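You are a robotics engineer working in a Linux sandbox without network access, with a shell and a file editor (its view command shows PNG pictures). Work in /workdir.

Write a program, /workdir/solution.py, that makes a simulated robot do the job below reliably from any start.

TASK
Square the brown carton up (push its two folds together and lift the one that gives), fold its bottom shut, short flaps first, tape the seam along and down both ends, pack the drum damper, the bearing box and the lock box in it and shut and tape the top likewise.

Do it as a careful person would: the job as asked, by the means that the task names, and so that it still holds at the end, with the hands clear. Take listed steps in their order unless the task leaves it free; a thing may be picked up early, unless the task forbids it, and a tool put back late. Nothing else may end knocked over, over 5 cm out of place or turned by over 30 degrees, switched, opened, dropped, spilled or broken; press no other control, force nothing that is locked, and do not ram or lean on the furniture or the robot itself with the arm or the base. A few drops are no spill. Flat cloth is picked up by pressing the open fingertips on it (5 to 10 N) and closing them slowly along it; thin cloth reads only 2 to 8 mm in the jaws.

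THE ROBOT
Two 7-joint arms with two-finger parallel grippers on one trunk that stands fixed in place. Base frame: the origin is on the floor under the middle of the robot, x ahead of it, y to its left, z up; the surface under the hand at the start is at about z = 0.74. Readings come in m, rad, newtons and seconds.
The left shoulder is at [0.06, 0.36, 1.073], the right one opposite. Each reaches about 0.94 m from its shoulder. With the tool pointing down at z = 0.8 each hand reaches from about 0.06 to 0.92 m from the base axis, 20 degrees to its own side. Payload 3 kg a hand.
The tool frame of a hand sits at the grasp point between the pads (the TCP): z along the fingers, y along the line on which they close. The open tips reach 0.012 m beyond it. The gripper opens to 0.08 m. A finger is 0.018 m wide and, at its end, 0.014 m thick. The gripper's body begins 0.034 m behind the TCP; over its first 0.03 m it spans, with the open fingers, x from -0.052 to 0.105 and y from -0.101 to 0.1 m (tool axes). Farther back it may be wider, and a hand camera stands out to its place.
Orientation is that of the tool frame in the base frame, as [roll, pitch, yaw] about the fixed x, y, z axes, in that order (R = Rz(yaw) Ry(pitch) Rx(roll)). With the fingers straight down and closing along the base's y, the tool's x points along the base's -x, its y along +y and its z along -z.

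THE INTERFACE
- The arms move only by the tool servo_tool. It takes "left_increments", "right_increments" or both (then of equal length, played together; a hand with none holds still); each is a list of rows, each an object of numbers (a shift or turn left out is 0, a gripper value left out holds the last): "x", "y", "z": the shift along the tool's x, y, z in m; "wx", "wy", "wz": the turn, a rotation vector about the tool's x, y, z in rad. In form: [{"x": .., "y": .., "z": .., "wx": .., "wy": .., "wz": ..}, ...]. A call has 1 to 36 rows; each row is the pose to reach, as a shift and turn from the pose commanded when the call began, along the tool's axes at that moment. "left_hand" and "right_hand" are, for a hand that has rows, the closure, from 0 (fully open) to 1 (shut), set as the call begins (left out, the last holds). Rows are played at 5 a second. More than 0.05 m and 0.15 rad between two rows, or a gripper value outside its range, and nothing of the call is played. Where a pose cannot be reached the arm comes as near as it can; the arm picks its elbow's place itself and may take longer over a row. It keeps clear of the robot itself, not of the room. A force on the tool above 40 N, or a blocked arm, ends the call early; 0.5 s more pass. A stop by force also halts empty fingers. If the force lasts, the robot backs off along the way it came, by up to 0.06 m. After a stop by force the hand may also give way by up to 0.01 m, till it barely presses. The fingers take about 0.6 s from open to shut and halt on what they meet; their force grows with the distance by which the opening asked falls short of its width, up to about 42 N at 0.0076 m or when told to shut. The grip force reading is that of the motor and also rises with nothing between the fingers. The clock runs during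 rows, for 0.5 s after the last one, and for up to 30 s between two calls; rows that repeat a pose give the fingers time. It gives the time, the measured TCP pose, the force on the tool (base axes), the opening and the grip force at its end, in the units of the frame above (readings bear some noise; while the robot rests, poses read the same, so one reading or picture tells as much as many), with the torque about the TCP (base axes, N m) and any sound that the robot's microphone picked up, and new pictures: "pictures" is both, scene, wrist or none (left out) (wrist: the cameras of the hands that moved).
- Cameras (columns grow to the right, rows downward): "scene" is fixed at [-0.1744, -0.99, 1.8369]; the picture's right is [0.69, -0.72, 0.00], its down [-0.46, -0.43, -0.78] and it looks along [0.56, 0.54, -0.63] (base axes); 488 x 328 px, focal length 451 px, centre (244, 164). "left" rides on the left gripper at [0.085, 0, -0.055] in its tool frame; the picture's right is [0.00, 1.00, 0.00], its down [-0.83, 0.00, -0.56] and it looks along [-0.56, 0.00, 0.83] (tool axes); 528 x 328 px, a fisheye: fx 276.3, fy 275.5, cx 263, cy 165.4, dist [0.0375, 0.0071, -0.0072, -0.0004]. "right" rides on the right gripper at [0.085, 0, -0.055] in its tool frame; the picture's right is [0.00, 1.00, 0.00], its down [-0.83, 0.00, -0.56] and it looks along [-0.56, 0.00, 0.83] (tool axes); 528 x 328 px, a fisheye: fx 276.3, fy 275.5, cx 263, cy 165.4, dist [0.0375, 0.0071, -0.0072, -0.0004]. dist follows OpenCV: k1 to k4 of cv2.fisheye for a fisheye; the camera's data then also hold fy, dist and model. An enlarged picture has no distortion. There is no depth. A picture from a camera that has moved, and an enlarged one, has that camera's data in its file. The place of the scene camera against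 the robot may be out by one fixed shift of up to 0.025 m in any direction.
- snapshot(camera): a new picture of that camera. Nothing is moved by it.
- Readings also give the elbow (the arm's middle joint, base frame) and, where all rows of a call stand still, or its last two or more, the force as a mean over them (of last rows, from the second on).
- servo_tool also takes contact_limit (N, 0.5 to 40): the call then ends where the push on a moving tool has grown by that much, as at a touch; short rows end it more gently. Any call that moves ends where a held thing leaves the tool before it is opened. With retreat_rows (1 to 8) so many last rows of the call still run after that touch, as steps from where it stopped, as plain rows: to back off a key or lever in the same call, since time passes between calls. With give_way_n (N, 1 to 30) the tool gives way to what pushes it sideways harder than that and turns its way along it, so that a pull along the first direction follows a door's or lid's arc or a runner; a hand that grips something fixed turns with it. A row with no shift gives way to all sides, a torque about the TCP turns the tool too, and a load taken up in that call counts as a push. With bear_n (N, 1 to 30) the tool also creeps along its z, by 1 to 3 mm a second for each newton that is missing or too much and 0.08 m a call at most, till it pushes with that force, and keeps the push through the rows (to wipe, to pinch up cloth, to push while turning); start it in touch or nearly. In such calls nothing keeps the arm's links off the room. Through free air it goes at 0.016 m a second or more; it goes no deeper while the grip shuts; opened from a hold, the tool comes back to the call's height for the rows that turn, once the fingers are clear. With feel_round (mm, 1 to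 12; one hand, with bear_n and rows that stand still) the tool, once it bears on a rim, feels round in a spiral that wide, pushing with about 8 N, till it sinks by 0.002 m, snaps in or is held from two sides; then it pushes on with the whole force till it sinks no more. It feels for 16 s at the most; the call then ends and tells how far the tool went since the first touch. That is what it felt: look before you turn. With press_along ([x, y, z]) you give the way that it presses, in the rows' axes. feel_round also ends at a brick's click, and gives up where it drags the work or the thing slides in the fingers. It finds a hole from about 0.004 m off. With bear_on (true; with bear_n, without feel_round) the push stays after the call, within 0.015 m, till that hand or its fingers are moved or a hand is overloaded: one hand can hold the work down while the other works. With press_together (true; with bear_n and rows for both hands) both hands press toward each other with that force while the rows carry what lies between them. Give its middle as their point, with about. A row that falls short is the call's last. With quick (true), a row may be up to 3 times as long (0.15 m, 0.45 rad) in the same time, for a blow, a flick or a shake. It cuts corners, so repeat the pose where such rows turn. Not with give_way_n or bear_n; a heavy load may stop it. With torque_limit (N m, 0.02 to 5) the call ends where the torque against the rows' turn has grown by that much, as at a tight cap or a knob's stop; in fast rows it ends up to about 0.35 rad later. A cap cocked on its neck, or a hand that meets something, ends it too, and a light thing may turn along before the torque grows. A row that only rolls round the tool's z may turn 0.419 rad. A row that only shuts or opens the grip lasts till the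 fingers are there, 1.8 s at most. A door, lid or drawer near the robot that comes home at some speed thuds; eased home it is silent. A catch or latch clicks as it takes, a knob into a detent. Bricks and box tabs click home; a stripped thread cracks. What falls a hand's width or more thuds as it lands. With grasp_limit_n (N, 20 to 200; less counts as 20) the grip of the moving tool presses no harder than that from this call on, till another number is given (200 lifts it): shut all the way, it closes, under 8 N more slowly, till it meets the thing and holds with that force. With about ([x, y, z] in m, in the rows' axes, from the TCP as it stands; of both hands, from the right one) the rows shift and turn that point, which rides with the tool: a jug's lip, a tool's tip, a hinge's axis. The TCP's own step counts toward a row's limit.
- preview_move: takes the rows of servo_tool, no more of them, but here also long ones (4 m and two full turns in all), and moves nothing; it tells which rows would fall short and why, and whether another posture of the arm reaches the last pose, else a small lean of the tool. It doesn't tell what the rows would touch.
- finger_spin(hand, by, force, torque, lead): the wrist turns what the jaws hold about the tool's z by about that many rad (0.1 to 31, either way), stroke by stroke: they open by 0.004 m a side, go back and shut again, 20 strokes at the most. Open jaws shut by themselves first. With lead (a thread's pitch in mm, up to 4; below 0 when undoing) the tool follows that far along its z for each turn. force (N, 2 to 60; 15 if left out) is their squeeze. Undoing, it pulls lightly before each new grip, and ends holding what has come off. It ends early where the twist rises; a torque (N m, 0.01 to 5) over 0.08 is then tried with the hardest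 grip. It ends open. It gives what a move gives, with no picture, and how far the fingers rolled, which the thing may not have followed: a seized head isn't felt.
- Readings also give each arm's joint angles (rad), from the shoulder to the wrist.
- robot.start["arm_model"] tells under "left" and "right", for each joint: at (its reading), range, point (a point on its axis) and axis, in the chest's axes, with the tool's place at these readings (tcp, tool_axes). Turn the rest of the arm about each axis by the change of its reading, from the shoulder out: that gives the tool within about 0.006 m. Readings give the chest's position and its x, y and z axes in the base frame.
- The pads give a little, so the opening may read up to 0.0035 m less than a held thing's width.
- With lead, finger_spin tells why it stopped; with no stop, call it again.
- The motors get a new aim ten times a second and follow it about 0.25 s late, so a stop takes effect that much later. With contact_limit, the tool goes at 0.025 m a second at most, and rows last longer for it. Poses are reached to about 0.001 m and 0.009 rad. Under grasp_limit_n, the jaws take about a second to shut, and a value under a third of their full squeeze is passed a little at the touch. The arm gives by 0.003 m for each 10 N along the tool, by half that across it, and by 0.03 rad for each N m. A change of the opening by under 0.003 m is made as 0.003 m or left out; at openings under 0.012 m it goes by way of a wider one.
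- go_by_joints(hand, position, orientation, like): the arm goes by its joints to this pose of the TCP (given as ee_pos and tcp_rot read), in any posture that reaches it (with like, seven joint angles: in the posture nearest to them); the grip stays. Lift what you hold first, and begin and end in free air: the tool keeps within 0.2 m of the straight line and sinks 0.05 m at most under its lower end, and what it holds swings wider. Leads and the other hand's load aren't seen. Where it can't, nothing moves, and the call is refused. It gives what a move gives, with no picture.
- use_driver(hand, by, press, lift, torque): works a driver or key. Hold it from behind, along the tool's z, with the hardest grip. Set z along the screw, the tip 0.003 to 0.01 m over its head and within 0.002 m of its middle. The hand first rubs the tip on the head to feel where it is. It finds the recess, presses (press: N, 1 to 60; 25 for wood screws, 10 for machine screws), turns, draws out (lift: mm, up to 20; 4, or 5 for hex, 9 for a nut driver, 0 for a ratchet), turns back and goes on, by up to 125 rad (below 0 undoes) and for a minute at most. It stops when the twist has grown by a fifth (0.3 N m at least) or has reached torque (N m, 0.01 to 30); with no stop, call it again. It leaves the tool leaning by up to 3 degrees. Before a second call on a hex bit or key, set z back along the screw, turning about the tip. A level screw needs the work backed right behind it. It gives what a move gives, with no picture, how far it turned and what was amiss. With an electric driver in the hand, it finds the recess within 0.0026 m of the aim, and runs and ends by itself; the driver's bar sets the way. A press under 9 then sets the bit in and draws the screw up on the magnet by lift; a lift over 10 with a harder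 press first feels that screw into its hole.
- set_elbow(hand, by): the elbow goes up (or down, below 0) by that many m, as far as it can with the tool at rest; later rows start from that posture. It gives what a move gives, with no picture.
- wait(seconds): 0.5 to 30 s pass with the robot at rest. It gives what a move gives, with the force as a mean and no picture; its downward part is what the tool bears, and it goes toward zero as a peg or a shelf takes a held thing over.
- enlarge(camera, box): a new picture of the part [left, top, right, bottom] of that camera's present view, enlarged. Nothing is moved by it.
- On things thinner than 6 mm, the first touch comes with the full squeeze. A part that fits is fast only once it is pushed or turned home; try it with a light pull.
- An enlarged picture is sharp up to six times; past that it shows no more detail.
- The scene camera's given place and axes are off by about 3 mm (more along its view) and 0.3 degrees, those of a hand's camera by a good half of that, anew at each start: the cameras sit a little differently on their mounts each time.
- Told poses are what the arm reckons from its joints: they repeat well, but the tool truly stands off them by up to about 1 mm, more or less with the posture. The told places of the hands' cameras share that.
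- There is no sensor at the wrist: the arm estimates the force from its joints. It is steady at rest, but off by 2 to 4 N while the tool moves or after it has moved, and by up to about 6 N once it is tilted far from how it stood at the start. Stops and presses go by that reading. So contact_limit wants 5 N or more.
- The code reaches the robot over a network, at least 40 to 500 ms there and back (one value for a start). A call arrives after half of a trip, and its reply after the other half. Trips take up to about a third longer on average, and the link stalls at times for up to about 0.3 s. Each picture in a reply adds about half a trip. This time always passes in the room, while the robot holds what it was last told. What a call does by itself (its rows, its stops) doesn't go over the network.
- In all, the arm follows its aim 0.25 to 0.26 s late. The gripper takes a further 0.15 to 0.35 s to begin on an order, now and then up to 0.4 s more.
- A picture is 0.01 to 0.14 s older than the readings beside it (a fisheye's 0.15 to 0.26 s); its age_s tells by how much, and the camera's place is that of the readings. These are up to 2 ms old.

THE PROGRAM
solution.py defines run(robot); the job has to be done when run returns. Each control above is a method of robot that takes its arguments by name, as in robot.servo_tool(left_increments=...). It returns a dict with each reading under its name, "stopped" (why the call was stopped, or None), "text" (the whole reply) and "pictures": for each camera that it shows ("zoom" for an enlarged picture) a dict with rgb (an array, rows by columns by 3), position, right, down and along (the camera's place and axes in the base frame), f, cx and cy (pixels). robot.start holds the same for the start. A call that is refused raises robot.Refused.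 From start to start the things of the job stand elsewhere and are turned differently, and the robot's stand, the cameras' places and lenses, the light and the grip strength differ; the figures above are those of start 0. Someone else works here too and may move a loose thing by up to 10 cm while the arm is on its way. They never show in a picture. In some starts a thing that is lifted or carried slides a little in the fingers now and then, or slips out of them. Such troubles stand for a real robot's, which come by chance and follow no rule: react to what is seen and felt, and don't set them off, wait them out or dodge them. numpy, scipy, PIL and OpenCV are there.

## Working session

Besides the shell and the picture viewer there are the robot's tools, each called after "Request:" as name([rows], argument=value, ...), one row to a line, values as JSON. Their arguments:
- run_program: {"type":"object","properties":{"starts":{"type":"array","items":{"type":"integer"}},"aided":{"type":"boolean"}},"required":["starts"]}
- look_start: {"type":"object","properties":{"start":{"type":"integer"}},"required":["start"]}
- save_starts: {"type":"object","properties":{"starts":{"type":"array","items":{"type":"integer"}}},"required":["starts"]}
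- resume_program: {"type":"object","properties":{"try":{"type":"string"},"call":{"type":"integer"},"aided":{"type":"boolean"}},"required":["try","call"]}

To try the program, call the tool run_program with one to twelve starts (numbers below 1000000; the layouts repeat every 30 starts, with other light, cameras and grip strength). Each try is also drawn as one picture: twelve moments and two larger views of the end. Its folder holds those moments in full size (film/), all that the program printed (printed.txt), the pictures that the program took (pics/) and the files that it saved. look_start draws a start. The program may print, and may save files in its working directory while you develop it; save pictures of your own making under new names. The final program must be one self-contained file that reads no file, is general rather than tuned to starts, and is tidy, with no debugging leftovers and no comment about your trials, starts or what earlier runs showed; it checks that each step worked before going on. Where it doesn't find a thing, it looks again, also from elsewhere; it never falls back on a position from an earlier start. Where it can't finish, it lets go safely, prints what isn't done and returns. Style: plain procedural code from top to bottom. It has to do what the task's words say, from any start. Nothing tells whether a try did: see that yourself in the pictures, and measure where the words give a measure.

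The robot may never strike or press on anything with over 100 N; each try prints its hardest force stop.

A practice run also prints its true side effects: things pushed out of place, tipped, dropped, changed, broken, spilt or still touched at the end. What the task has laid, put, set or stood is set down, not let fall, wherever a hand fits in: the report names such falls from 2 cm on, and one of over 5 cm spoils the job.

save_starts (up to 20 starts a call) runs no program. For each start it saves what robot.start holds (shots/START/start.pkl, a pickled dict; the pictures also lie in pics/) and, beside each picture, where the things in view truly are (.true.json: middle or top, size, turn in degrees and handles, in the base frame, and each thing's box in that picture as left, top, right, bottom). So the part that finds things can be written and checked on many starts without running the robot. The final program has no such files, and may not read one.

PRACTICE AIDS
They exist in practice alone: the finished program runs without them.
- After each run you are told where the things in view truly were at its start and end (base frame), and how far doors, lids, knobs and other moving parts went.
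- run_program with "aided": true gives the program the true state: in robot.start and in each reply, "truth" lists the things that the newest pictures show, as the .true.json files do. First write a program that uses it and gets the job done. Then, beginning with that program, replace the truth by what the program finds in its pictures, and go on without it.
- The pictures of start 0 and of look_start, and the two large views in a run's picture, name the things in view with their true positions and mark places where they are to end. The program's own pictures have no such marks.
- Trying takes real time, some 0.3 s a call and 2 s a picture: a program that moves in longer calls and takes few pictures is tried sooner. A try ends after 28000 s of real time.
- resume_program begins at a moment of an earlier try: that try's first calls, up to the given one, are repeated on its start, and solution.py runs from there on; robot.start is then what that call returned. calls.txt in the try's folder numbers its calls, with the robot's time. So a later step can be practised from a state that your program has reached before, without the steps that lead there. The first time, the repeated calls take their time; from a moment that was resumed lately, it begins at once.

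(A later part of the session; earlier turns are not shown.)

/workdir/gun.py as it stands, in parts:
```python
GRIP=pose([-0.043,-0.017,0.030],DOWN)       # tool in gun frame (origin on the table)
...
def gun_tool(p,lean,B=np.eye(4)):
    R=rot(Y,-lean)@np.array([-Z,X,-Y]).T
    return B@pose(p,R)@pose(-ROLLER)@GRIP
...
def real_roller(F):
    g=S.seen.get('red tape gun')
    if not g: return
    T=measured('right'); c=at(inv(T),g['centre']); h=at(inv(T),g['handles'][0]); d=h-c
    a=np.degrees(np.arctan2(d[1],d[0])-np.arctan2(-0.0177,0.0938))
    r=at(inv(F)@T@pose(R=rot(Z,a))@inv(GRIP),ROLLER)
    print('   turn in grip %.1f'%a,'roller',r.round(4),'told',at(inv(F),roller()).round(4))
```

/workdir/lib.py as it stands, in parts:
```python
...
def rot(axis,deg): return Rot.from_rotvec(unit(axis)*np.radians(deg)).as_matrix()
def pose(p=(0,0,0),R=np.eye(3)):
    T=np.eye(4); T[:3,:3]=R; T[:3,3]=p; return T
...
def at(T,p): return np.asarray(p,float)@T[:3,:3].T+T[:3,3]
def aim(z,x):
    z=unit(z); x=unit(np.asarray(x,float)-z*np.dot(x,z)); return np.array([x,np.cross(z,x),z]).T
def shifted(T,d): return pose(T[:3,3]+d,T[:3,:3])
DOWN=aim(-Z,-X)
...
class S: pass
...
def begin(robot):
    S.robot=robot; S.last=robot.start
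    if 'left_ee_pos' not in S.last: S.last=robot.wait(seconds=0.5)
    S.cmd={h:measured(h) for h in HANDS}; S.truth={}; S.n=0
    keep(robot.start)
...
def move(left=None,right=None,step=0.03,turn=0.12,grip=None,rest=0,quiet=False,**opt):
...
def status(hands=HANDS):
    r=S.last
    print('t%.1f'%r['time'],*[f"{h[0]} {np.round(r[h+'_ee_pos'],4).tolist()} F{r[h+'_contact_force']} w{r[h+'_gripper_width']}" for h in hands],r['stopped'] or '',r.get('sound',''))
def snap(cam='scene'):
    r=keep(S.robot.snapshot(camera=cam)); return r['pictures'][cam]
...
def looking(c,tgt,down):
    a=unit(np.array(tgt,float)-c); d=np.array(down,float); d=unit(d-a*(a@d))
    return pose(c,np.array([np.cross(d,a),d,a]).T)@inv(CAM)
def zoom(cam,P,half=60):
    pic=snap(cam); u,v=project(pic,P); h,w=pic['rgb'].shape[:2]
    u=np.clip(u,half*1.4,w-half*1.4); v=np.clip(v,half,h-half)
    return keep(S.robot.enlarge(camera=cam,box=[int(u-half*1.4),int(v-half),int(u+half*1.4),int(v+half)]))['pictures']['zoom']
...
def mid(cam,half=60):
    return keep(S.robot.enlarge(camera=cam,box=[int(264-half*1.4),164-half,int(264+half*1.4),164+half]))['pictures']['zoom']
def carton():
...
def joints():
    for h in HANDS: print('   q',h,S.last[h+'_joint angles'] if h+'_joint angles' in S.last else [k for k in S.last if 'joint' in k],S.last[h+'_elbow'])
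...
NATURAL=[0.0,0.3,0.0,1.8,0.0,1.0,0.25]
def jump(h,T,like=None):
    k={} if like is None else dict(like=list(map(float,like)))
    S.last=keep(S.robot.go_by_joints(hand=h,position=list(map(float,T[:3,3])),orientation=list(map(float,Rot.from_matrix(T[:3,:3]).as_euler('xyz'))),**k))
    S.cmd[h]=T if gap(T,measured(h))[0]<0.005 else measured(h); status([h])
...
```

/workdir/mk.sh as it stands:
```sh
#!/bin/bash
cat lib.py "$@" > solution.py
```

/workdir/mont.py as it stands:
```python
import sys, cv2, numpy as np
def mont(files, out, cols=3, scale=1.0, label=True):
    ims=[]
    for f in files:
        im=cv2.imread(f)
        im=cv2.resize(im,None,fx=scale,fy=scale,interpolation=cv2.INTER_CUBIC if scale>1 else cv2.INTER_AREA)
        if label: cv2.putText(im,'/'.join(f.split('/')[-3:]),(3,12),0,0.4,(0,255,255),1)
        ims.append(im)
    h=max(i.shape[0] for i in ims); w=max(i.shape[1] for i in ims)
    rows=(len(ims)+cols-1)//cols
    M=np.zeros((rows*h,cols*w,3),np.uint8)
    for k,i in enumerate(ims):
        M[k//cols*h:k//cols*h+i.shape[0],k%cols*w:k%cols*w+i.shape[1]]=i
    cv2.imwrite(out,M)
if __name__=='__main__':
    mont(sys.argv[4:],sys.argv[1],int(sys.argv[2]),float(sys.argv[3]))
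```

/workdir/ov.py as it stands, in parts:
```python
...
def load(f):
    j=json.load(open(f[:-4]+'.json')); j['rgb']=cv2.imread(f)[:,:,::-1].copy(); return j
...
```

```bash
cd /workdir; head -32 runs/033_start3/printed.txt | cut -c1-230; ls runs/033_start3/pics | grep png | tr '\n' ' '
```

```text
   C [0.673, -0.1095, 0.7923] x [-1.0, 0.011, -0.0] z [-0.0, 0.0, 1.0] err 0.0018 bb=90 bt=-71 bw=92 fb=90 ft=-70 lb=90 lw=88 rb=90 rw=88
t528.3 r [0.66, -0.2494, 1.0296] F[2.5, 0.3, 0.4] w0.0643  
t532.6 l [0.5809, 0.0801, 1.0301] F[-0.3, -1.0, -2.9] w0.058  
   q left [-0.689, 1.318, 1.773, 1.861, -1.269, 1.686, -0.36] [0.3441, 0.49, 1.1679]
   q right [0.091, 0.223, 0.098, 1.887, -0.023, 1.035, -1.375] [0.209, -0.338, 1.3632]
t535.6 l [0.4981, -0.0632, 0.8933] F[-1.1, -1.9, -2.6] w0.0799 r [0.7525, -0.1554, 0.9118] F[2.8, -1.0, 1.0] w0.0799  
   C [0.673, -0.1095, 0.7923] x [-1.0, 0.011, -0.0] z [-0.0, 0.0, 1.0] err 0.0018 bb=90 bt=-71 bw=92 fb=90 ft=-70 lb=90 lw=88 rb=90 rw=88
   q left [-0.412, 1.339, 1.506, 2.023, -1.651, 1.421, 0.045] [0.3761, 0.4082, 1.1398]
   q right [0.201, 0.707, 0.112, 1.449, -0.084, 0.988, -1.232] [0.32, -0.298, 1.2598]
t538.9 l [0.5411, -0.0624, 0.8845] F[-5.1, 1.1, -1.7] w0.0791 r [0.7119, -0.1559, 0.9062] F[6.7, -2.0, 0.1] w0.0799  
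   C [0.6732, -0.1105, 0.7923] x [-1.0, 0.029, 0.001] z [0.001, 0.0, 1.0] err 0.0024 bb=90 bt=-71 bw=92 fb=90 ft=-70 lb=90 lt=33 lw=88 rb=90 rt=29 rw=88
t542.3 l [0.5642, -0.063, 0.8589] F[-6.3, 0.8, -0.1] w0.0794 r [0.6948, -0.1553, 0.8939] F[5.2, -0.5, 4.4] w0.0799  
   C [0.6732, -0.1111, 0.7923] x [-0.999, 0.036, 0.0] z [-0.0, -0.0, 1.0] err 0.0020 bb=90 bt=-71 bw=92 fb=90 ft=-70 lb=90 lt=69 lw=88 rb=90 rt=49 rw=88
t546.2 l [0.5828, -0.0638, 0.8451] F[-1.4, -1.0, -1.1] w0.0799 r [0.6779, -0.1547, 0.8573] F[4.9, 1.2, 4.0] w0.0799  
   C [0.6735, -0.111, 0.7923] x [-0.999, 0.044, 0.0] z [-0.0, -0.0, 1.0] err 0.0018 bb=90 bt=-71 bw=92 fb=90 ft=-70 lb=90 lt=87 lw=88 rb=90 rt=87 rw=88
   q left [-0.335, 1.419, 1.403, 1.778, -1.719, 1.344, -0.11] [0.384, 0.3858, 1.1071]
   q right [-0.326, 0.745, 0.73, 1.785, -0.639, 0.859, -0.857] [0.3231, -0.391, 1.2631]
t549.2 l [0.5527, -0.0036, 0.9441] F[-0.1, -2.0, -3.9] w0.0799  
   C [0.6735, -0.111, 0.7923] x [-0.999, 0.044, 0.0] z [-0.0, -0.0, 1.0] err 0.0018 bb=90 bt=-71 bw=92 fb=90 ft=-70 lb=90 lt=87 lw=88 rb=90 rt=87 rw=88
t552.7 l [0.6739, 0.0938, 0.9387] F[4.7, -0.8, -3.4] w0.0799  
   q left [-0.922, 1.497, 1.349, 1.92, 0.03, 0.578, -1.733] [0.316, 0.5629, 1.078]
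   q right [-0.328, 0.745, 0.731, 1.785, -0.637, 0.862, -0.857] [0.324, -0.391, 1.263]
t554.8 l [0.6741, 0.0329, 0.8386] F[3.5, -1.6, -3.4] w0.064  
   C [0.6735, -0.111, 0.7923] x [-0.999, 0.044, 0.0] z [-0.0, -0.0, 1.0] err 0.0018 bb=90 bt=-71 bw=92 fb=90 ft=-70 lb=90 lt=88 lw=88 rb=90 rt=87 rw=88
   q left [-0.688, 1.518, 1.19, 1.763, 0.297, 0.532, -2.037] [0.3539, 0.5021, 1.059]
   q right [-0.326, 0.747, 0.73, 1.785, -0.637, 0.862, -0.857] [0.324, -0.391, 1.263]
t558.7 l [0.6741, 0.0062, 0.9026] F[3.0, 0.0, -5.3] w0.064  
   C [0.6735, -0.111, 0.7923] x [-0.999, 0.044, 0.0] z [-0.0, -0.0, 1.0] err 0.0018 bb=90 bt=-71 bw=92 fb=90 ft=-20 lb=90 lt=88 lw=88 rb=90 rt=88 rw=88
t562.7 l [0.6737, -0.0539, 0.888] F[4.0, 0.5, 1.6] w0.0638  
   C [0.6735, -0.1113, 0.7923] x [-0.999, 0.041, 0.0] z [-0.0, -0.0, 1.0] err 0.0016 bb=90 bt=-71 bw=92 fb=90 ft=44 lb=90 lt=88 lw=88 rb=90 rt=88 rw=88
t565.5 l [0.6735, -0.0723, 0.8626] F[0.4, 1.4, 2.6] w0.064  
   C [0.6735, -0.1123, 0.7923] x [-0.999, 0.034, 0.0] z [-0.0, -0.0, 1.0] err 0.0021 bb=90 bt=-71 bw=92 fb=90 ft=86 lb=90 lt=90 lw=88 rb=90 rt=89 rw=88
230_left.png 230_scene.png 231_scene.png 234_scene.png 235_scene.png 236_scene.png 237_scene.png 238_scene.png 240_scene.png 241_scene.png 242_scene.png 243_scene.png 244_scene.png 247_scene.png 248_scene.png 249_scene.png 250_scene.png 252_scene.png 253_scene.png 
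```

View /workdir/runs/033_start3/film.png

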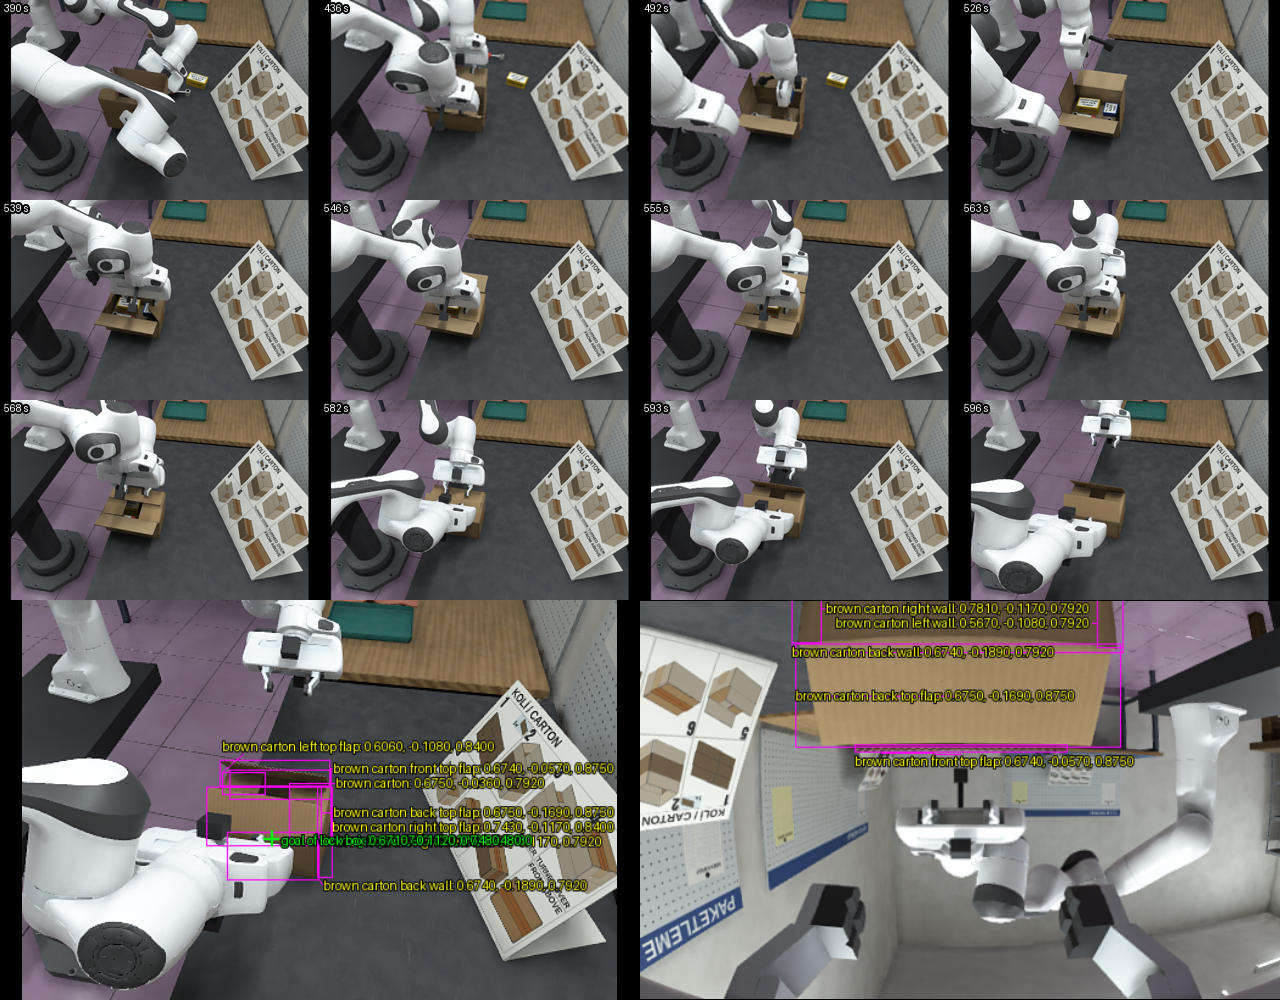

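```bash
cd /workdir; grep -v "servo_tool$\|wait$\|snapshot$" runs/033_start3/calls.txt | cut -c1-160 | head -20; echo; grep -v "servo_tool$\|wait$\|snapshot$" runs/032_start3/calls.txt | cut -c1-160| head -20; diff <(head -171 runs/033_start3/calls.txt) runs/032_start3/calls.txt | head -12; python3 -c "
import json
for f in ['runs/033_start3/pics/230_left.json','runs/032_start3/pics/225_left.json']:
    j=json.load(open(f)); print(j['position'])
"; ls runs/033_start3/film; python3 mont.py v/a.png 2 1.3 runs/032_start3/pics/225_left.png runs/033_start3/pics/230_left.png runs/032_start3/pics/217_scene.png runs/033_start3/film/*492*
```

```text
94 279.6 s enlarge
131 398.7 s go_by_joints
132 402.2 s go_by_joints
150 453.0 s go_by_joints
157 476.9 s go_by_joints
164 503.6 s go_by_joints
172 528.3 s go_by_joints
173 532.6 s go_by_joints
179 552.7 s go_by_joints
186 572.0 s go_by_joints

94 279.6 s enlarge
131 398.7 s go_by_joints
132 402.2 s go_by_joints
150 453.0 s go_by_joints
157 476.9 s go_by_joints
164 503.8 s go_by_joints
161,171c161,170
< 161 492.0 s servo_tool
< 162 495.0 s servo_tool
< 163 497.5 s servo_tool
< 164 503.6 s go_by_joints
< 165 508.1 s servo_tool
< 166 510.6 s servo_tool
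< 167 517.1 s servo_tool
< 168 519.2 s servo_tool
< 169 522.9 s servo_tool
< 170 525.4 s servo_tool
< 171 526.2 s snapshot
[0.721, -0.076, 1.0665]
[0.7214, -0.0685, 1.0268]
00_390s.png
01_436s.png
02_492s.png
03_526s.png
04_539s.png
05_546s.png
06_555s.png
07_563s.png
08_568s.png
09_582s.png
10_593s.png
11_596s.png
```

```bash
cd /workdir
for f in e1 e5 e7 e12 e13; do echo "--- $f"; cat $f.py; done; tail -1 runs/033_start3/calls.txt
```

```text
--- e1
L,W=0.21,0.15
def run(robot):
    begin(robot)
    c=S.truth['brown carton']; yaw=c['yaw']+90
    F=pose([*c['centre'][:2],0.74],rot(Z,yaw))@pose([0,0.105,0])  # origin at fold A
    def PL(y,z,tilt=9): return F@pose([0,y,z],rot(X,-tilt)@rot(Z,-90)@DOWN)@pose([0.008,0,-0.012])
    def PR(y,z,tilt=12): return F@pose([0,y,z],rot(X,tilt)@rot(Z,-90)@DOWN)@pose([-0.008,0,-0.012])
    move(left=PL(0.02,0.15),right=PR(-0.38,0.15),grip={'left':0.5,'right':0.5},quiet=True)
    move(left=PL(0.01,0.02),right=PR(-0.37,0.025),step=0.02,quiet=True)
    zl,zr=0.004,0.009
    move(left=[PL(0.005,0.008),PL(0.005,zl)],right=[PR(-0.365,0.015),PR(-0.365,zr)],step=0.006,rest=2,quiet=True)
    move(left=PL(-0.008,zl),right=PR(-0.352,zr),step=0.004,rest=1,quiet=True)
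    def both(th,pre,rad=0):
        t=np.radians(th); sh=0.5*W*(1-np.cos(min(t,np.pi/2)))
        back=max(0,0.019-0.068/np.tan(t))
        return dict(left=PL(-pre-sh+back,zl+np.clip(th-30,0,40)*0.0001,9+np.clip((th-30)*0.4,0,16)),right=PR(-L-(W-rad)*np.cos(t)+pre-sh,0.004+(W-rad)*np.sin(t),12+np.clip(th-30,0,60)*0.2))
    for th,pre in ((10,.012),(18,.008),(28,.004),(40,0.002),(55,0.002),(70,0.002),(80,0.001),(90,0.001)):
        move(**both(th,pre),step=0.008,turn=0.06,rest=1,pictures='scene')
        print(th,end=''); angles()
    move(right=both(90,0.001,0.003)['right'],rest=1)
    move(left=[shifted(S.cmd['left'],[0,0.03,0.03]),shifted(S.cmd['left'],[-0.05,0.2,0.2])],pictures='scene'); angles()
    for th in (100,110,120,130,140,150,160,140,120,110,100,90,80):
        move(right=both(th,0.001,0.003)['right'],step=0.008,rest=1,pictures='scene')
        print(th,end=''); angles()
    move(right=shifted(S.cmd['right'],[0,-0.05,0.05]),step=0.008,rest=1,pictures='scene'); angles()
--- e5
def clamp(s,half,lean=40):
    c,n=np.cos(np.radians(lean)),np.sin(np.radians(lean))
    return pose([0,s*half,0],aim([0,-s*c,-n],[0,s*n,-c]))@pose([0.008,0,-0.012])
def run(robot):
    begin(robot); snap(); C=carton()
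    yaw=np.degrees(np.arctan2(C[1,2],C[0,2])); p=C[:3,3]
    def hands(p,yaw,a,half): 
        B=pose(p,rot(Z,yaw)@rot(Y,a)); return dict(left=B@clamp(1,half),right=B@clamp(-1,half))
    def path(*k):
        k=[hands(*a) for a in k]; return {h:[a[h] for a in k] for h in HANDS}
    move(right=shifted(S.cmd['right'],[0,-0.05,0.1]))
    move(right=[pose([0.65,-0.42,1.03],DOWN),pose([0.65,-0.42,1.03],rot(Z,90)@DOWN)],grip={'left':0.4,'right':0.4},turn=0.14)
    move(**path((p+[0,0,0.16],yaw,-15,0.16),(p+[0,0,0.05],yaw,-35,0.14),(p+[0,0,0.01],yaw,-35,0.12)),rest=1,pictures='scene'); joints(); carton()
    p=p+[0,0,0.01]
    for half in (0.110,0.107,0.104):
        move(**hands(p,yaw,-35,half),step=0.004,rest=3)
    snap(); carton()
    q=np.array([0.70,-0.18,0.74+0.1255])
    move(**path((p+[0,0,0.08],yaw,-35,0.104)),step=0.02,rest=2,pictures='scene'); carton()
    move(**path(*[(p+(q-p)*[s,s,0]+[0,0,0.09],yaw*(1-s),-35+90*s,0.104) for s in np.linspace(0,1,13)]),step=0.02,rest=2,pictures='scene'); carton(); joints()
    move(**path((q+[0.01,0,0.005],0,55,0.104)),step=0.01,rest=2,pictures='scene'); carton()
    move(**path((q+[0.01,0,0.0],0,55,0.104)),step=0.01,rest=2,pictures='scene'); carton()
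    move(**path((q+[0.01,0,0.0],0,55,0.125),(q+[0.0,0,0.1],0,25,0.2)),step=0.01,rest=2,pictures='scene'); carton()
--- e7
def run(robot):
    begin(robot); snap(); C=carton()
    F=pose([*C[:2,3],0.74+0.1765],rot(Z,np.degrees(np.arctan2(-C[0,0],C[1,0]))))
    P=pose([0.0775,0,0.064],rot(Z,90)@DOWN)
    move(left=shifted(S.cmd['left'],[-0.05,0.2,0.05]),right=[shifted(S.cmd['right'],[0,-0.05,0.08]),shifted(F@P,[0,0,0.06]),F@P],grip={'right':0.5},rest=1,quiet=True)
    move(grip={'right':1},rest=4)
    G=pose([0.68,-0.12,F[2,3]],rot(Z,-90))
    move(right=[shifted(blend(F,G,s),[0,0,0.003])@P for s in np.linspace(0,1,10)]+[G@P],turn=0.1,rest=1)
    move(grip={'right':0.4},rest=3,quiet=True)
    move(right=[shifted(G@P,[0,0,0.05]),shifted(G@P,[0,-0.1,0.08])],pictures='scene'); C=carton()
    F=pose([*C[:2,3],0.74+0.1765],rot(Z,np.degrees(np.arctan2(C[1,0],C[0,0]))))
    def tip(s,phi,r=0.055,lean=50):
        a=np.radians(phi); o=s*Y; t=np.radians(lean)
        R=aim(-o*np.cos(t)-Z*np.sin(t),o*np.sin(t)-Z*np.cos(t)); n=o*np.cos(a)+Z*np.sin(a); d=-o*np.sin(a)+Z*np.cos(a)
        return F@pose(o*0.075+d*r+n*(0.0035+0.008*abs(n@R[:,0])),R)@pose([0,0,-0.012])
    def both(angs,**k): return dict(left=[tip(1,a,**k) for a in angs],right=[tip(-1,a,**k) for a in angs])
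    move(left=[shifted(tip(1,0),[0,0.08,0.05]),shifted(tip(1,0),[0,0.015,0])],right=[shifted(tip(-1,0),[0,-0.08,0.05]),shifted(tip(-1,0),[0,-0.015,0])],grip={'right':0.4,'left':0.4},rest=2); joints()
    for phi in (5,10,15,20,30,45,65,85,90):
        if not move(**both([phi-5,phi]),step=0.006,rest=3,pictures='scene'): carton(); break
        carton()
--- e12
def clamp(s,half,lean=44):
    c,n=np.cos(np.radians(lean)),np.sin(np.radians(lean))
    return pose([0,s*half,0],aim([0,-s*c,-n],[0,s*n,-c]))@pose([0.008,0,-0.012])
def run(robot):
    begin(robot); S.scene=snap(); C=carton()
    T=pose([0.8037,-0.5721,0.7705],rot(Z,24)@DOWN)
    move(right=[pose([0.68,-0.5,1.0],rot(X,35)@rot(Z,24)@DOWN),shifted(T,[-0.04,0.02,0.14]),shifted(T,[0,0,0.06]),shifted(T,[0,0,0.01])],turn=0.1,rest=1,pictures='scene'); gun_truth()
    move(right=T,step=0.004,rest=2)
    move(grip={'right':0.4},rest=3)
    move(right=[shifted(T,[0,0,0.08]),pose([0.66,-0.42,0.99],rot(Z,70)@DOWN)],turn=0.14,pictures='wrist'); print(S.seen.get('red tape gun'))
    yaw=np.degrees(np.arctan2(C[1,0],C[0,0])); p=C[:3,3]
    def hands(p,yaw,a,half): 
        B=pose(p,rot(Z,yaw)@rot(Y,a)); return dict(left=B@clamp(1,half),right=B@clamp(-1,half))
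    def path(*k):
        k=[hands(*a) for a in k]; return {h:[a[h] for a in k] for h in HANDS}
    H=0.074
    p=np.array([p[0],p[1],0.74+0.15])
    move(**path((p+[0,0,0.08],yaw,-30,0.16),(p+[0,0,0.0],yaw,-60,0.10)),grip={'left':0.3,'right':0.3},turn=0.14,rest=1,pictures='scene'); joints(); carton()
    move(**hands(p,yaw,-60,H),step=0.006,rest=3)
    q=np.array([0.72,p[1],0.74+0.1085])
    up=np.array([0,0,0.07])
    move(**path((p+up*0.8,yaw,-60,H),*[(p+up*0.8+(q+up-p-up*0.8)*s,yaw*(1-s),-60+90*s,H) for s in np.linspace(0,1,13)],(q+[0,0,0.01],0,30,H)),step=0.02,rest=1,pictures='scene'); carton(); joints()
    move(**hands(q,0,30,H),step=0.005,rest=2,pictures='scene'); C=carton()
    p=np.array([C[0,3]-0.028,q[1],0.74+0.145])
    move(**path((q,0,30,0.10),(p,0,-15,0.105),(p,0,-60,0.10)),turn=0.14,rest=1,pictures='scene'); carton()
    move(**hands(p,0,-60,H),step=0.006,rest=3)
    q=np.array([0.72,p[1],0.74+0.0575+0.028])
    up=np.array([0,0,0.03]); up2=np.array([0,0,0.1])
    move(**path((p+up,0,-60,H),*[(p+up+(q+up2-p-up)*s,0,-60+90*s,H) for s in np.linspace(0,1,13)],(q+[0,0,0.01],0,30,H)),step=0.02,rest=1,pictures='scene'); carton(); joints()
    move(**hands(q,0,30,H),step=0.005,rest=2,pictures='scene'); C=carton()
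    move(**path((q,0,30,0.10),(q+[-0.03,0,0.08],0,0,0.13),(q+[-0.05,0,0.2],0,0,0.2)),turn=0.14,rest=1,pictures='scene'); carton()
--- e13
def clamp(s,half,lean=44):
    c,n=np.cos(np.radians(lean)),np.sin(np.radians(lean))
    return pose([0,s*half,0],aim([0,-s*c,-n],[0,s*n,-c]))@pose([0.008,0,-0.012])
def run(robot):
    begin(robot); S.scene=snap(); C=carton()
    def hands(p,yaw,a,half): 
        B=pose(p,rot(Z,yaw)@rot(Y,a)); return dict(left=B@clamp(1,half),right=B@clamp(-1,half))
    def path(*k):
        k=[hands(*a) for a in k]; return {h:[a[h] for a in k] for h in HANDS}
    H=0.074
    q=np.array([0.72,-0.1215,0.74+0.1085])
    p=np.array([C[0,3]-0.028,q[1],0.74+0.145])
    move(**path((q,0,30,0.10),(p,0,-15,0.105),(p,0,-45,0.10)),turn=0.14,rest=1,pictures='scene'); carton(); joints()
    move(**hands(p,0,-45,H),step=0.006,rest=3)
    q=np.array([0.72,p[1],0.74+0.0575+0.028])
    up=np.array([0,0,0.03]); up2=np.array([0,0,0.1])
    move(**path((p+up,0,-45,H),*[(p+up+(q+up2-p-up)*s,0,-45+90*s,H) for s in np.linspace(0,1,13)],(q+[0,0,0.01],0,45,H)),step=0.02,rest=1,pictures='scene'); carton(); joints()
    move(**hands(q,0,45,H),step=0.005,rest=2,pictures='scene'); C=carton()
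    move(**path((q,0,45,0.10),(q+[-0.03,0,0.08],0,0,0.13),(q+[-0.05,0,0.2],0,0,0.2)),turn=0.14,rest=1,pictures='scene'); carton(); joints()
193 595.2 s servo_tool
```

```bash
cd /workdir; cat > e18.py <<'E'
def run(robot):
    begin(robot); S.scene=snap(); C=carton()
    F=pose([*C[:2,3],0.8465],rot(Z,np.degrees(np.arctan2(-C[1,0],-C[0,0]))))
    jump('right',pose([0.66,-0.5,1.0],DOWN),NATURAL); snap('right')
    jump('left',pose([0.55,0.15,1.05],DOWN),NATURAL)
    g=S.truth['red tape gun']; G=pose([*g['centre'][:2],0.74],rot(Z,g['yaw'])); T=G@GRIP
    def press(h,x=-0.055,tilt=40): return F@pose([x,0,h],rot(Y,-tilt)@DOWN)@pose([-0.008,0,-0.012])
    def side(h,x=0.02,y=0.055,lean=45):
        t=np.radians(lean); return F@pose([x,y,h],aim([0,-np.cos(t),-np.sin(t)],[0,np.sin(t),-np.cos(t)]))@pose([-0.008,0,-0.012])
    move(right=[shifted(T,[0,0,0.08]),T],left=[shifted(press(0.11),[0,0.05,0]),press(0.075)],grip={'right':0.4,'left':0.0},rest=1)
    move(grip={'right':1},left=press(0.03),step=0.01,rest=2,pictures='scene'); carton()
    move(grip={'left':0.35},left=press(0.022),rest=3,pictures='scene'); carton()
    move(right=shifted(T,[0,0,0.10]),left=press(-0.004),step=0.015,rest=1,pictures='scene'); carton(); joints()
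    move(right=[pose([0.68,-0.5,0.98],T[:3,:3]),gun_tool([0.05,-0.25,0.04],20,F),gun_tool([0.135,-0.1,0.04],15,F),gun_tool([0.135,0,0.02],10,F),gun_tool([0.135,0,-0.055],3,F)],step=0.03,turn=0.12,rest=2,pictures='scene'); real_roller(F); joints()
    G=lambda x,z,lean: gun_tool([x,0,z],lean,F)
    def go(path,**k):
        move(right=path,rest=2,pictures='scene',**k); real_roller(F); carton()
    go(G(0.112,-0.06,3),step=0.004)
    go(G(0.112,-0.015,3),step=0.005)
    go([G(0.1035+0.0085*np.cos(a),-0.006+0.017*np.sin(a),3) for a in np.radians((20,45,70,90))]+[G(0.08,0.0105,3)],step=0.004)
    go(G(0.02,0.0105,3),step=0.006)
    L=S.cmd['left']
    move(left=[shifted(L,[-0.01,0,0.025]),shifted(L,[-0.03,0.08,0.05])],step=0.015,pictures='scene'); carton()
    move(left=[side(0.06,-0.04,0.12),side(0.02)],grip={'left':0.2},turn=0.14)
    move(left=side(-0.004),step=0.008,rest=2,pictures='scene'); status(); carton()
    go([G(0.02-0.12*s,0.0105-0.0015*s,3+32*s) for s in np.linspace(0,1,13)],step=0.006)
    go([G(-0.112,0.010,40),G(-0.124,0.006,48),G(-0.128,-0.004,56),G(-0.124,-0.012,62),G(-0.117,-0.016,65)],step=0.004,turn=0.06)
    go(G(-0.117,-0.062,65),step=0.005); joints()
    go([G(-0.1185,-0.062,50),G(-0.1185,-0.062,42)],step=0.005,turn=0.06)
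    go(G(-0.16,-0.062,42),step=0.008)
    move(left=[side(0.05),side(0.15,0,0.15)],right=[G(-0.17,0.05,42),shifted(G(-0.17,0.05,42),[0,-0.2,0])],pictures='scene'); carton()
    robot.wait(seconds=20)
    jump('left',looking(at(F,[-0.22,0.05,0.2]),at(F,[-0.03,0,0]),-Z)); snap('left'); carton()
E
./mk.sh gun.py e18.py
```

```text
(no output)
```

Request:
resume_program(try="033_start3", call=193, aided=true)

```text
start 3: the program ran to its end; ended at 712 s after 28 calls; force stops 0; side effects: wj gun is still touched; wj bearing box was dropped, not set down; wj lock box was dropped, not set down; drum damper was let fall 4 cm into its place; bearing box was let fall 6 cm into its place; lock box was let fall 6 cm into its place; picture: runs/034_start3/film.png
truly, at the start (base frame, m): brown carton middle [0.672, -0.145, 0.742], turned -85.0 degrees; drum damper middle [0.797, 0.063, 0.753], turned 2.0 degrees; brown carton inside top [0.627, -0.149, 0.818], turned -85.0 degrees; bearing box middle [0.716, 0.176, 0.752], turned -51.0 degrees; lock box middle [0.905, 0.147, 0.759], turned -16.0 degrees; brown carton back bottom flap middle [0.597, -0.302, 0.751], turned to 0.0 degrees (shut 90.0, open 0.0); brown carton right bottom flap middle [0.604, -0.332, 0.744], turned to -0.0 degrees (shut 90.0, open 0.0); brown carton front bottom flap middle [0.583, -0.153, 0.742], turned to 0.0 degrees (shut 90.0, open 0.0); brown carton back wall middle [0.686, -0.294, 0.751], turned to 178.0 degrees (shut 90.0, open 0.0); brown carton left bottom flap middle [0.584, -0.123, 0.748], turned to 0.0 degrees (shut 90.0, open 0.0); brown carton right wall middle [0.689, -0.324, 0.744], turned to 2.0 degrees (shut 90.0, open 0.0); brown carton left wall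 middle [0.669, -0.115, 0.748], turned to 2.0 degrees (shut 90.0, open 0.0); brown carton back top flap middle [0.774, -0.285, 0.751], turned to 0.0 degrees (shut 90.0, open 0.0); brown carton right top flap middle [0.773, -0.316, 0.744], turned to -0.0 degrees (shut 90.0, open 0.0); brown carton left top flap middle [0.754, -0.107, 0.748], turned to 0.0 degrees (shut 90.0, open 0.0); brown carton front top flap middle [0.76, -0.136, 0.742], turned to 0.0 degrees (shut 90.0, open 0.0)
truly, at the end (base frame, m): brown carton middle [0.676, -0.036, 0.792], turned -3.0 degrees; red tape gun middle [0.449, -0.306, 1.033], turned -2.0 degrees; brown carton left top flap middle [0.606, -0.108, 0.839], turned to 89.7 degrees (shut 90.0, open 0.0); brown carton left wall middle [0.568, -0.108, 0.792], turned to 87.6 degrees (shut 90.0, open 0.0); brown carton front top flap middle [0.674, -0.074, 0.843], turned to 90.0 degrees (shut 90.0, open 0.0); brown carton back top flap middle [0.676, -0.152, 0.843], turned to 89.9 degrees (shut 90.0, open 0.0); brown carton back wall middle [0.674, -0.19, 0.792], turned to 92.4 degrees (shut 90.0, open 0.0); brown carton right top flap middle [0.743, -0.118, 0.839], turned to 89.7 degrees (shut 90.0, open 0.0); brown carton right wall middle [0.782, -0.119, 0.792], turned to 87.6 degrees (shut 90.0, open 0.0)
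truly, parts that move: brown carton back bottom flap turns from 90 (shut) to 0 (open) degrees: 0 at the start, 0 to 90 on the way, 90 at the end; brown carton right bottom flap turns from 90 (shut) to 0 (open) degrees: -0 at the start, -0 to 89.7 on the way, 89.7 at the end; brown carton front bottom flap turns from 90 (shut) to 0 (open) degrees: 0 at the start, 0 to 90 on the way, 90 at the end; brown carton back wall turns from 90 (shut) to 0 (open) degrees: 178 at the start, 92.4 to 178 on the way, 92.4 at the end; brown carton left bottom flap turns from 90 (shut) to 0 (open) degrees: 0 at the start, 0 to 89.7 on the way, 89.7 at the end; brown carton right wall turns from 90 (shut) to 0 (open) degrees: 2 at the start, 2 to 87.6 on the way, 87.6 at the end; brown carton left wall turns from 90 (shut) to 0 (open) degrees: 2 at the start, 2 to 87.6 on the way, 87.6 at the end; brown carton back top flap turns from 90 (shut) to 0 (open) degrees: 0 at the start, -70.8 to 90 on the way, 89.9 at the end
 0.039, -0.0] z [-0.0, 0.002, 1.0] err 0.0022 bb=90 bt=90 bw=92 fb=90 ft=90 lt=90 lw=88 rb=90 rt=90 rw=88
t658.4 r [0.5553, -0.109, 1.0375] F[5.6, -0.8, 6.5] w0.022  
   # ['heard: rip, rip, rip, rip, rip']
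t662.5 r [0.4962, -0.107, 1.027] F[7.0, 0.4, 4.9] w0.022  
   # ['heard: rip, rip']
   turn in grip 0.2 roller [-0.0982 -0.0004  0.0114] told [-0.0977 -0.0004  0.0117]
   C [0.6738, -0.1132, 0.7923] x [-0.999, 0.039, -0.002] z [-0.002, 0.002, 1.0] err 0.0023 bb=90 bt=90 bw=92 fb=90 ft=90 lt=90 lw=88 rb=90 rt=90 rw=88
t670.8 r [0.4026, -0.1028, 0.9419] F[1.5, -1.5, -1.0] w0.022  
   # ['heard: rip']
t672.5 r [0.4033, -0.1025, 0.9381] F[1.2, -1.4, -1.7] w0.0223  
   # ['heard: rip']
   turn in grip 1.4 roller [-0.1228  0.0013 -0.0223] told [-0.12    0.0014 -0.0186]
   C [0.675, -0.1132, 0.7923] x [-0.999, 0.039, -0.001] z [-0.001, 0.002, 1.0] err 0.0021 bb=90 bt=90 bw=92 fb=90 ft=90 lt=90 lw=88 rb=90 rt=90 rw=88
t676.0 r [0.4036, -0.1029, 0.8921] F[-0.5, -1.6, -0.7] w0.0223  
   # ['heard: rip, snap, rip']
   turn in grip 1.4 roller [-0.1225  0.0003 -0.0683] told [-0.1198  0.0003 -0.0648]
   C [0.675, -0.1132, 0.7923] x [-0.999, 0.037, -0.001] z [-0.001, 0.003, 1.0] err 0.0021 bb=90 bt=90 bw=92 fb=90 ft=90 lt=90 lw=88 rb=90 rt=90 rw=88
   q left [-0.396, 1.449, 1.227, 1.506, -0.759, 0.637, -0.962] [0.382, 0.4099, 1.084]
   q right [-0.379, 0.386, 0.511, 2.637, 1.681, 1.365, -0.981] [0.2469, -0.3911, 1.339]
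t680.7 r [0.4571, -0.1051, 0.9431] F[0.9, -2.6, -4.4] w0.0223  
   # ['heard: snap']
   turn in grip 1.7 roller [-0.1238 -0.0002 -0.0654] told [-0.1191 -0.0003 -0.0626]
   C [0.675, -0.1132, 0.7923] x [-0.999, 0.037, -0.001] z [-0.001, 0.003, 1.0] err 0.0021 bb=90 bt=90 bw=92 fb=90 ft=90 lt=90 lw=88 rb=90 rt=90 rw=88
t683.5 r [0.4164, -0.1035, 0.9439] F[5.6, -2.5, -3.2] w0.0223  
   turn in grip 1.7 roller [-0.1646  0.0004 -0.0646] told [-0.1598  0.0004 -0.0618]
   C [0.675, -0.1132, 0.7923] x [-0.999, 0.037, -0.001] z [-0.001, 0.003, 1.0] err 0.0021 bb=90 bt=90 bw=92 fb=90 ft=90 lt=90 lw=88 rb=90 rt=90 rw=88
t686.8 l [0.6805, 0.0401, 1.011] F[3.1, -0.9, -5.0] w0.0644 r [0.406, -0.303, 1.0556] F[5.1, -1.2, -2.9] w0.0223  
   C [0.6748, -0.1132, 0.7923] x [-0.999, 0.04, 0.001] z [0.001, -0.001, 1.0] err 0.0023 bt=90 bw=92 fb=90 ft=90 lb=90 lt=90 lw=88 rb=90 rt=90 rw=88
t711.7 l [0.4926, -0.0649, 0.9524] F[0.3, 1.3, -3.0] w0.0644  
   C [0.675, -0.1133, 0.7921] x [-0.999, 0.038, -0.0] z [0.0, 0.0, 1.0] err 0.0019 bt=90 bw=92 ft=90 lt=90 lw=88 rt=90 rw=88
```

```bash
cd /workdir; head -34 runs/034_start3/printed.txt | cut -c1-200 | grep -v "^   q"; f=$(ls runs/034_start3/pics/*left.png | tail -1); python3 mont.py v/a.png 1 1.8 $f
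```

```text
   C [0.6742, -0.1128, 0.7923] x [-0.999, 0.039, -0.0] z [0.0, 0.0, 1.0] err 0.0023 bb=90 bt=34 bw=92 fb=90 ft=34 lb=90 lt=88 lw=88 rb=90 rt=88 rw=88
t600.0 r [0.66, -0.4999, 1.0] F[1.5, 1.7, -1.7] w0.064  
t604.5 l [0.5503, 0.15, 1.0504] F[-0.2, -2.0, -3.1] w0.064  
t607.8 l [0.6179, -0.1111, 0.9358] F[-1.5, -0.3, -1.7] w0.0799 r [0.8013, -0.5725, 0.7695] F[0.3, 0.6, -1.4] w0.048  
t610.1 l [0.6176, -0.1108, 0.8913] F[0.6, -2.3, -0.6] w0.0799 r [0.8013, -0.5724, 0.7698] F[-1.3, 1.5, -1.1] w0.022  
   C [0.6743, -0.1127, 0.7923] x [-0.999, 0.038, 0.001] z [0.001, -0.001, 1.0] err 0.0022 bb=90 bt=49 bw=92 fb=90 ft=50 lb=90 lt=89 lw=88 rt=89 rw=88
t612.0 l [0.6172, -0.1108, 0.8847] F[0.7, -2.2, 0.3] w0.0526  
   C [0.6743, -0.1126, 0.7924] x [-0.999, 0.037, -0.001] z [-0.001, 0.0, 1.0] err 0.0021 bb=90 bt=63 bw=92 fb=90 ft=64 lb=90 lt=89 lw=88 rb=90 rt=89
t614.8 l [0.6181, -0.1112, 0.8608] F[0.3, -1.0, 6.5] w0.0517 r [0.8008, -0.5716, 0.8695] F[1.3, 0.6, -4.6] w0.0218  
   C [0.6743, -0.1126, 0.7924] x [-0.999, 0.037, -0.001] z [-0.001, 0.0, 1.0] err 0.0021 bb=90 bt=88 bw=92 fb=90 ft=89 lb=90 lt=90 lw=88 rb=90 rt=90
t623.0 r [0.8179, -0.1189, 1.0282] F[4.9, -0.8, -2.6] w0.0218  
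t624.9 r [0.8324, -0.12, 0.9768] F[5.3, -0.9, -3.4] w0.0218  
   turn in grip 0.4 roller [ 0.1338 -0.0006 -0.0551] told [ 0.1351 -0.0006 -0.0553]
t627.6 r [0.8115, -0.1201, 0.972] F[8.6, 1.1, -1.7] w0.022  
   # ['heard: rip']
   turn in grip 0.0 roller [ 0.1186 -0.0012 -0.0606] told [ 0.1187 -0.0012 -0.0606]
   C [0.674, -0.1128, 0.7924] x [-0.999, 0.039, -0.001] z [-0.001, 0.002, 1.0] err 0.0020 bb=90 bt=89 bw=92 fb=90 ft=90 lb=90 lt=90 lw=88 rb=90 rw=88
t630.9 r [0.8108, -0.1196, 1.0172] F[6.7, -0.2, -3.2] w0.0221  
   # ['heard: snap, rip, rip']
   turn in grip -0.3 roller [ 0.1184 -0.0009 -0.0154] told [ 0.1174 -0.0009 -0.0153]
   C [0.6739, -0.1128, 0.7924] x [-0.999, 0.039, -0.001] z [-0.001, 0.002, 1.0] err 0.0021 bb=90 bt=89 bw=92 fb=90 ft=90 lb=90 lt=90 lw=88 rb=90 rw=88
t635.4 r [0.7775, -0.1179, 1.0448] F[7.6, -0.6, 6.0] w0.022  
   # ['heard: rip, rip']
   turn in grip 1.0 roller [0.0765 0.0001 0.0132] told [0.0796 0.0001 0.0128]
   C [0.6738, -0.1128, 0.7924] x [-0.999, 0.039, -0.0] z [-0.0, 0.002, 1.0] err 0.0022 bb=90 bt=90 bw=92 fb=90 ft=90 lb=90 lt=90 lw=88 rb=90 rw=88
t638.9 r [0.7179, -0.1151, 1.0446] F[6.0, -2.5, 6.8] w0.0218  
   # ['heard: rip, rip']
   turn in grip 0.4 roller [0.0187 0.0002 0.0128] told [0.02   0.0002 0.0126]
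   C [0.6738, -0.1128, 0.7924] x [-0.999, 0.04, -0.001] z [-0.001, 0.0, 1.0] err 0.0022 bb=90 bt=90 bw=92 fb=90 ft=90 lb=90 lt=90 lw=88 rb=90 rt=90
t641.6 l [0.5876, -0.0311, 0.9069] F[1.1, -1.8, -4.8] w0.0524  
```

View /workdir/v/a.png

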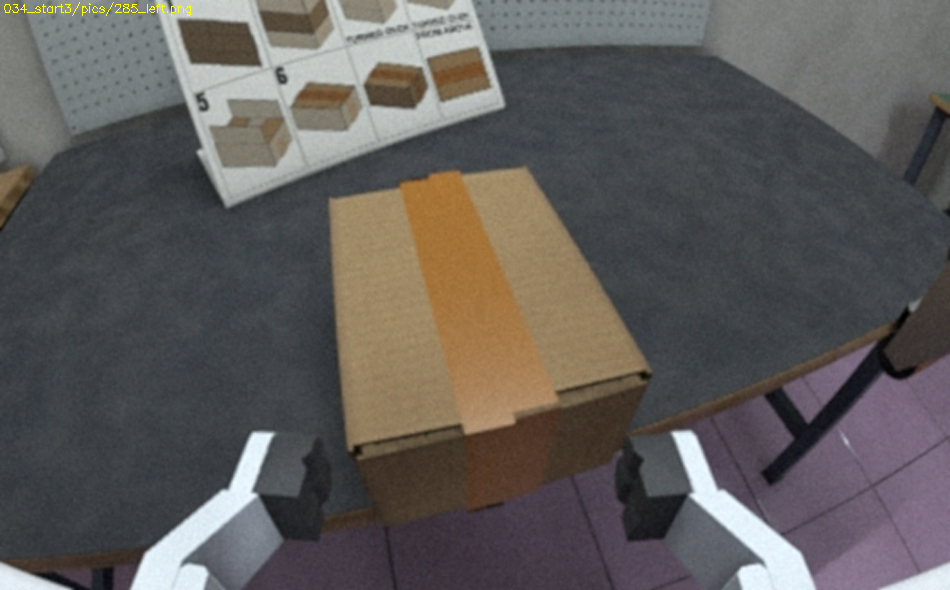

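```bash
cd /workdir; grep -h heard runs/02[3-7]_start3/printed.txt | tr '\n' ' '; tail -1 runs/034_start3/calls.txt; cat > e19.py <<'E'
def run(robot):
    begin(robot); S.scene=snap(); C=carton()
    F=pose([*C[:2,3],0.8465],rot(Z,np.degrees(np.arctan2(-C[1,0],-C[0,0]))))
    jump('left',looking(at(F,[-0.27,0.03,0.08]),at(F,[-0.11,0,-0.05]),-Z)); mid('left',70)
    jump('left',pose([0.65,0.15,1.1],DOWN),NATURAL)
    for c in ([0.22,0.07,0.12],[0.2,0.09,0.14]):
        try:
            jump('left',looking(at(F,c),at(F,[0.108,0,-0.045]),[-1,-0.3,-0.3] if 0 else -Z)); mid('left',70); break
        except robot.Refused as e: print(e)
    T=pose(at(F,[0.10,0.03,0.11]),rot(Y,-10)@aim(-Z,[1,0.3,0])); jump('left',T); zoom('left',at(F,[0.108,0,-0.045]),50)
E
./mk.sh gun.py e19.py
```

```text
   # ['heard: rip']    # ['heard: rip, rip']    # ['heard: rip, rip']    # ['heard: rip']    # ['heard: rip, rip']    # ['heard: rip, rip, rip, rip']    # ['heard: rip, rip']    # ['heard: rip']    # ['heard: rip']    # ['heard: rip']    # ['heard: rip']    # ['heard: rip']    # ['heard: rip']    # ['heard: snap'] 221 712.1 s snapshot
```

Request:
resume_program(try="034_start3", call=221, aided=true)

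```text
start 3: the program crashed; ended at 721 s after 7 calls; force stops 0; side effects: wj gun is still touched; wj bearing box was dropped, not set down; wj lock box was dropped, not set down; drum damper was let fall 4 cm into its place; bearing box was let fall 6 cm into its place; lock box was let fall 6 cm into its place; picture: runs/035_start3/film.png
truly, at the start (base frame, m): brown carton middle [0.672, -0.145, 0.742], turned -85.0 degrees; drum damper middle [0.797, 0.063, 0.753], turned 2.0 degrees; brown carton inside top [0.627, -0.149, 0.818], turned -85.0 degrees; bearing box middle [0.716, 0.176, 0.752], turned -51.0 degrees; lock box middle [0.905, 0.147, 0.759], turned -16.0 degrees; brown carton back bottom flap middle [0.597, -0.302, 0.751], turned to 0.0 degrees (shut 90.0, open 0.0); brown carton right bottom flap middle [0.604, -0.332, 0.744], turned to -0.0 degrees (shut 90.0, open 0.0); brown carton front bottom flap middle [0.583, -0.153, 0.742], turned to 0.0 degrees (shut 90.0, open 0.0); brown carton back wall middle [0.686, -0.294, 0.751], turned to 178.0 degrees (shut 90.0, open 0.0); brown carton left bottom flap middle [0.584, -0.123, 0.748], turned to 0.0 degrees (shut 90.0, open 0.0); brown carton right wall middle [0.689, -0.324, 0.744], turned to 2.0 degrees (shut 90.0, open 0.0); brown carton left wall middle [0.669, -0.115, 0.748], turned to 2.0 degrees (shut 90.0, open 0.0); brown carton back top flap middle [0.774, -0.285, 0.751], turned to 0.0 degrees (shut 90.0, open 0.0); brown carton right top flap middle [0.773, -0.316, 0.744], turned to -0.0 degrees (shut 90.0, open 0.0); brown carton left top flap middle [0.754, -0.107, 0.748], turned to 0.0 degrees (shut 90.0, open 0.0); brown carton front top flap middle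 [0.76, -0.136, 0.742], turned to 0.0 degrees (shut 90.0, open 0.0)
truly, at the end (base frame, m): brown carton middle [0.676, -0.036, 0.792], turned -3.0 degrees; red tape gun middle [0.449, -0.305, 1.033], turned -2.0 degrees; brown carton front top flap middle [0.674, -0.074, 0.843], turned to 90.0 degrees (shut 90.0, open 0.0); brown carton left top flap middle [0.607, -0.108, 0.839], turned to 89.7 degrees (shut 90.0, open 0.0); brown carton left wall middle [0.569, -0.108, 0.792], turned to 87.6 degrees (shut 90.0, open 0.0); brown carton back top flap middle [0.676, -0.152, 0.843], turned to 89.9 degrees (shut 90.0, open 0.0); brown carton right top flap middle [0.744, -0.118, 0.839], turned to 89.7 degrees (shut 90.0, open 0.0); brown carton back wall middle [0.674, -0.19, 0.792], turned to 92.4 degrees (shut 90.0, open 0.0); brown carton left bottom flap middle [0.607, -0.108, 0.745], turned to 89.7 degrees (shut 90.0, open 0.0); brown carton front bottom flap middle [0.674, -0.074, 0.742], turned to 90.0 degrees (shut 90.0, open 0.0); brown carton right wall middle [0.782, -0.119, 0.792], turned to 87.6 degrees (shut 90.0, open 0.0)
truly, parts that move: brown carton back bottom flap turns from 90 (shut) to 0 (open) degrees: 0 at the start, 0 to 0 on the way, 0 at the end; brown carton right bottom flap turns from 90 (shut) to 0 (open) degrees: -0 at the start, -0 to -0 on the way, -0 at the end; brown carton front bottom flap turns from 90 (shut) to 0 (open) degrees: 0 at the start, 0 to 90 on the way, 90 at the end; brown carton back wall turns from 90 (shut) to 0 (open) degrees: 178 at the start, 92.4 to 178 on the way, 92.4 at the end; brown carton left bottom flap turns from 90 (shut) to 0 (open) degrees: 0 at the start, 0 to 89.7 on the way, 89.7 at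 the end; brown carton right wall turns from 90 (shut) to 0 (open) degrees: 2 at the start, 2 to 87.6 on the way, 87.6 at the end; brown carton left wall turns from 90 (shut) to 0 (open) degrees: 2 at the start, 2 to 87.6 on the way, 87.6 at the end; brown carton back top flap turns from 90 (shut) to 0 (open) degrees: 0 at the start, 0 to 90.1 on the way, 89.9 at the end
   C [0.675, -0.113, 0.7922] x [-0.999, 0.035, 0.002] z [0.002, -0.001, 1.0] err 0.0022 bt=90 bw=92 fb=90 ft=90 lt=90 lw=88 rt=90 rw=88
t714.6 l [0.4531, -0.0846, 0.8382] F[1.2, -0.6, -2.1] w0.0644  
t719.4 l [0.65, 0.1503, 1.0996] F[-0.6, -1.4, -3.8] w0.0644  
it found no way there; nothing moved
it found no way there; nothing moved
Traceback (most recent call last):
  File "solution.py", line 151, in run
    T=pose(at(F,[0.10,0.03,0.11]),rot(Y,-10)@aim(-Z,[1,0.3,0])); jump('left',T); zoom('left',at(F,[0.108,0,-0.045]),50)
                                                                 ~~~~^^^^^^^^^^
  File "solution.py", line 114, in jump
    S.last=keep(S.robot.go_by_joints(hand=h,position=list(map(float,T[:3,3])),orientation=list(map(float,Rot.from_matrix(T[:3,:3]).as_euler('xyz'))),**k))
                ~~~~~~~~~~~~~~~~~~~~^^^^^^^^^^^^^^^^^^^^^^^^^^^^^^^^^^^^^^^^^^^^^^^^^^^^^^^^^^^^^^^^^^^^^^^^^^^^^^^^^^^^^^^^^^^^^^^^^^^^^^^^^^^^^^^^^^^^^
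Refused: it found no way there; nothing moved
```

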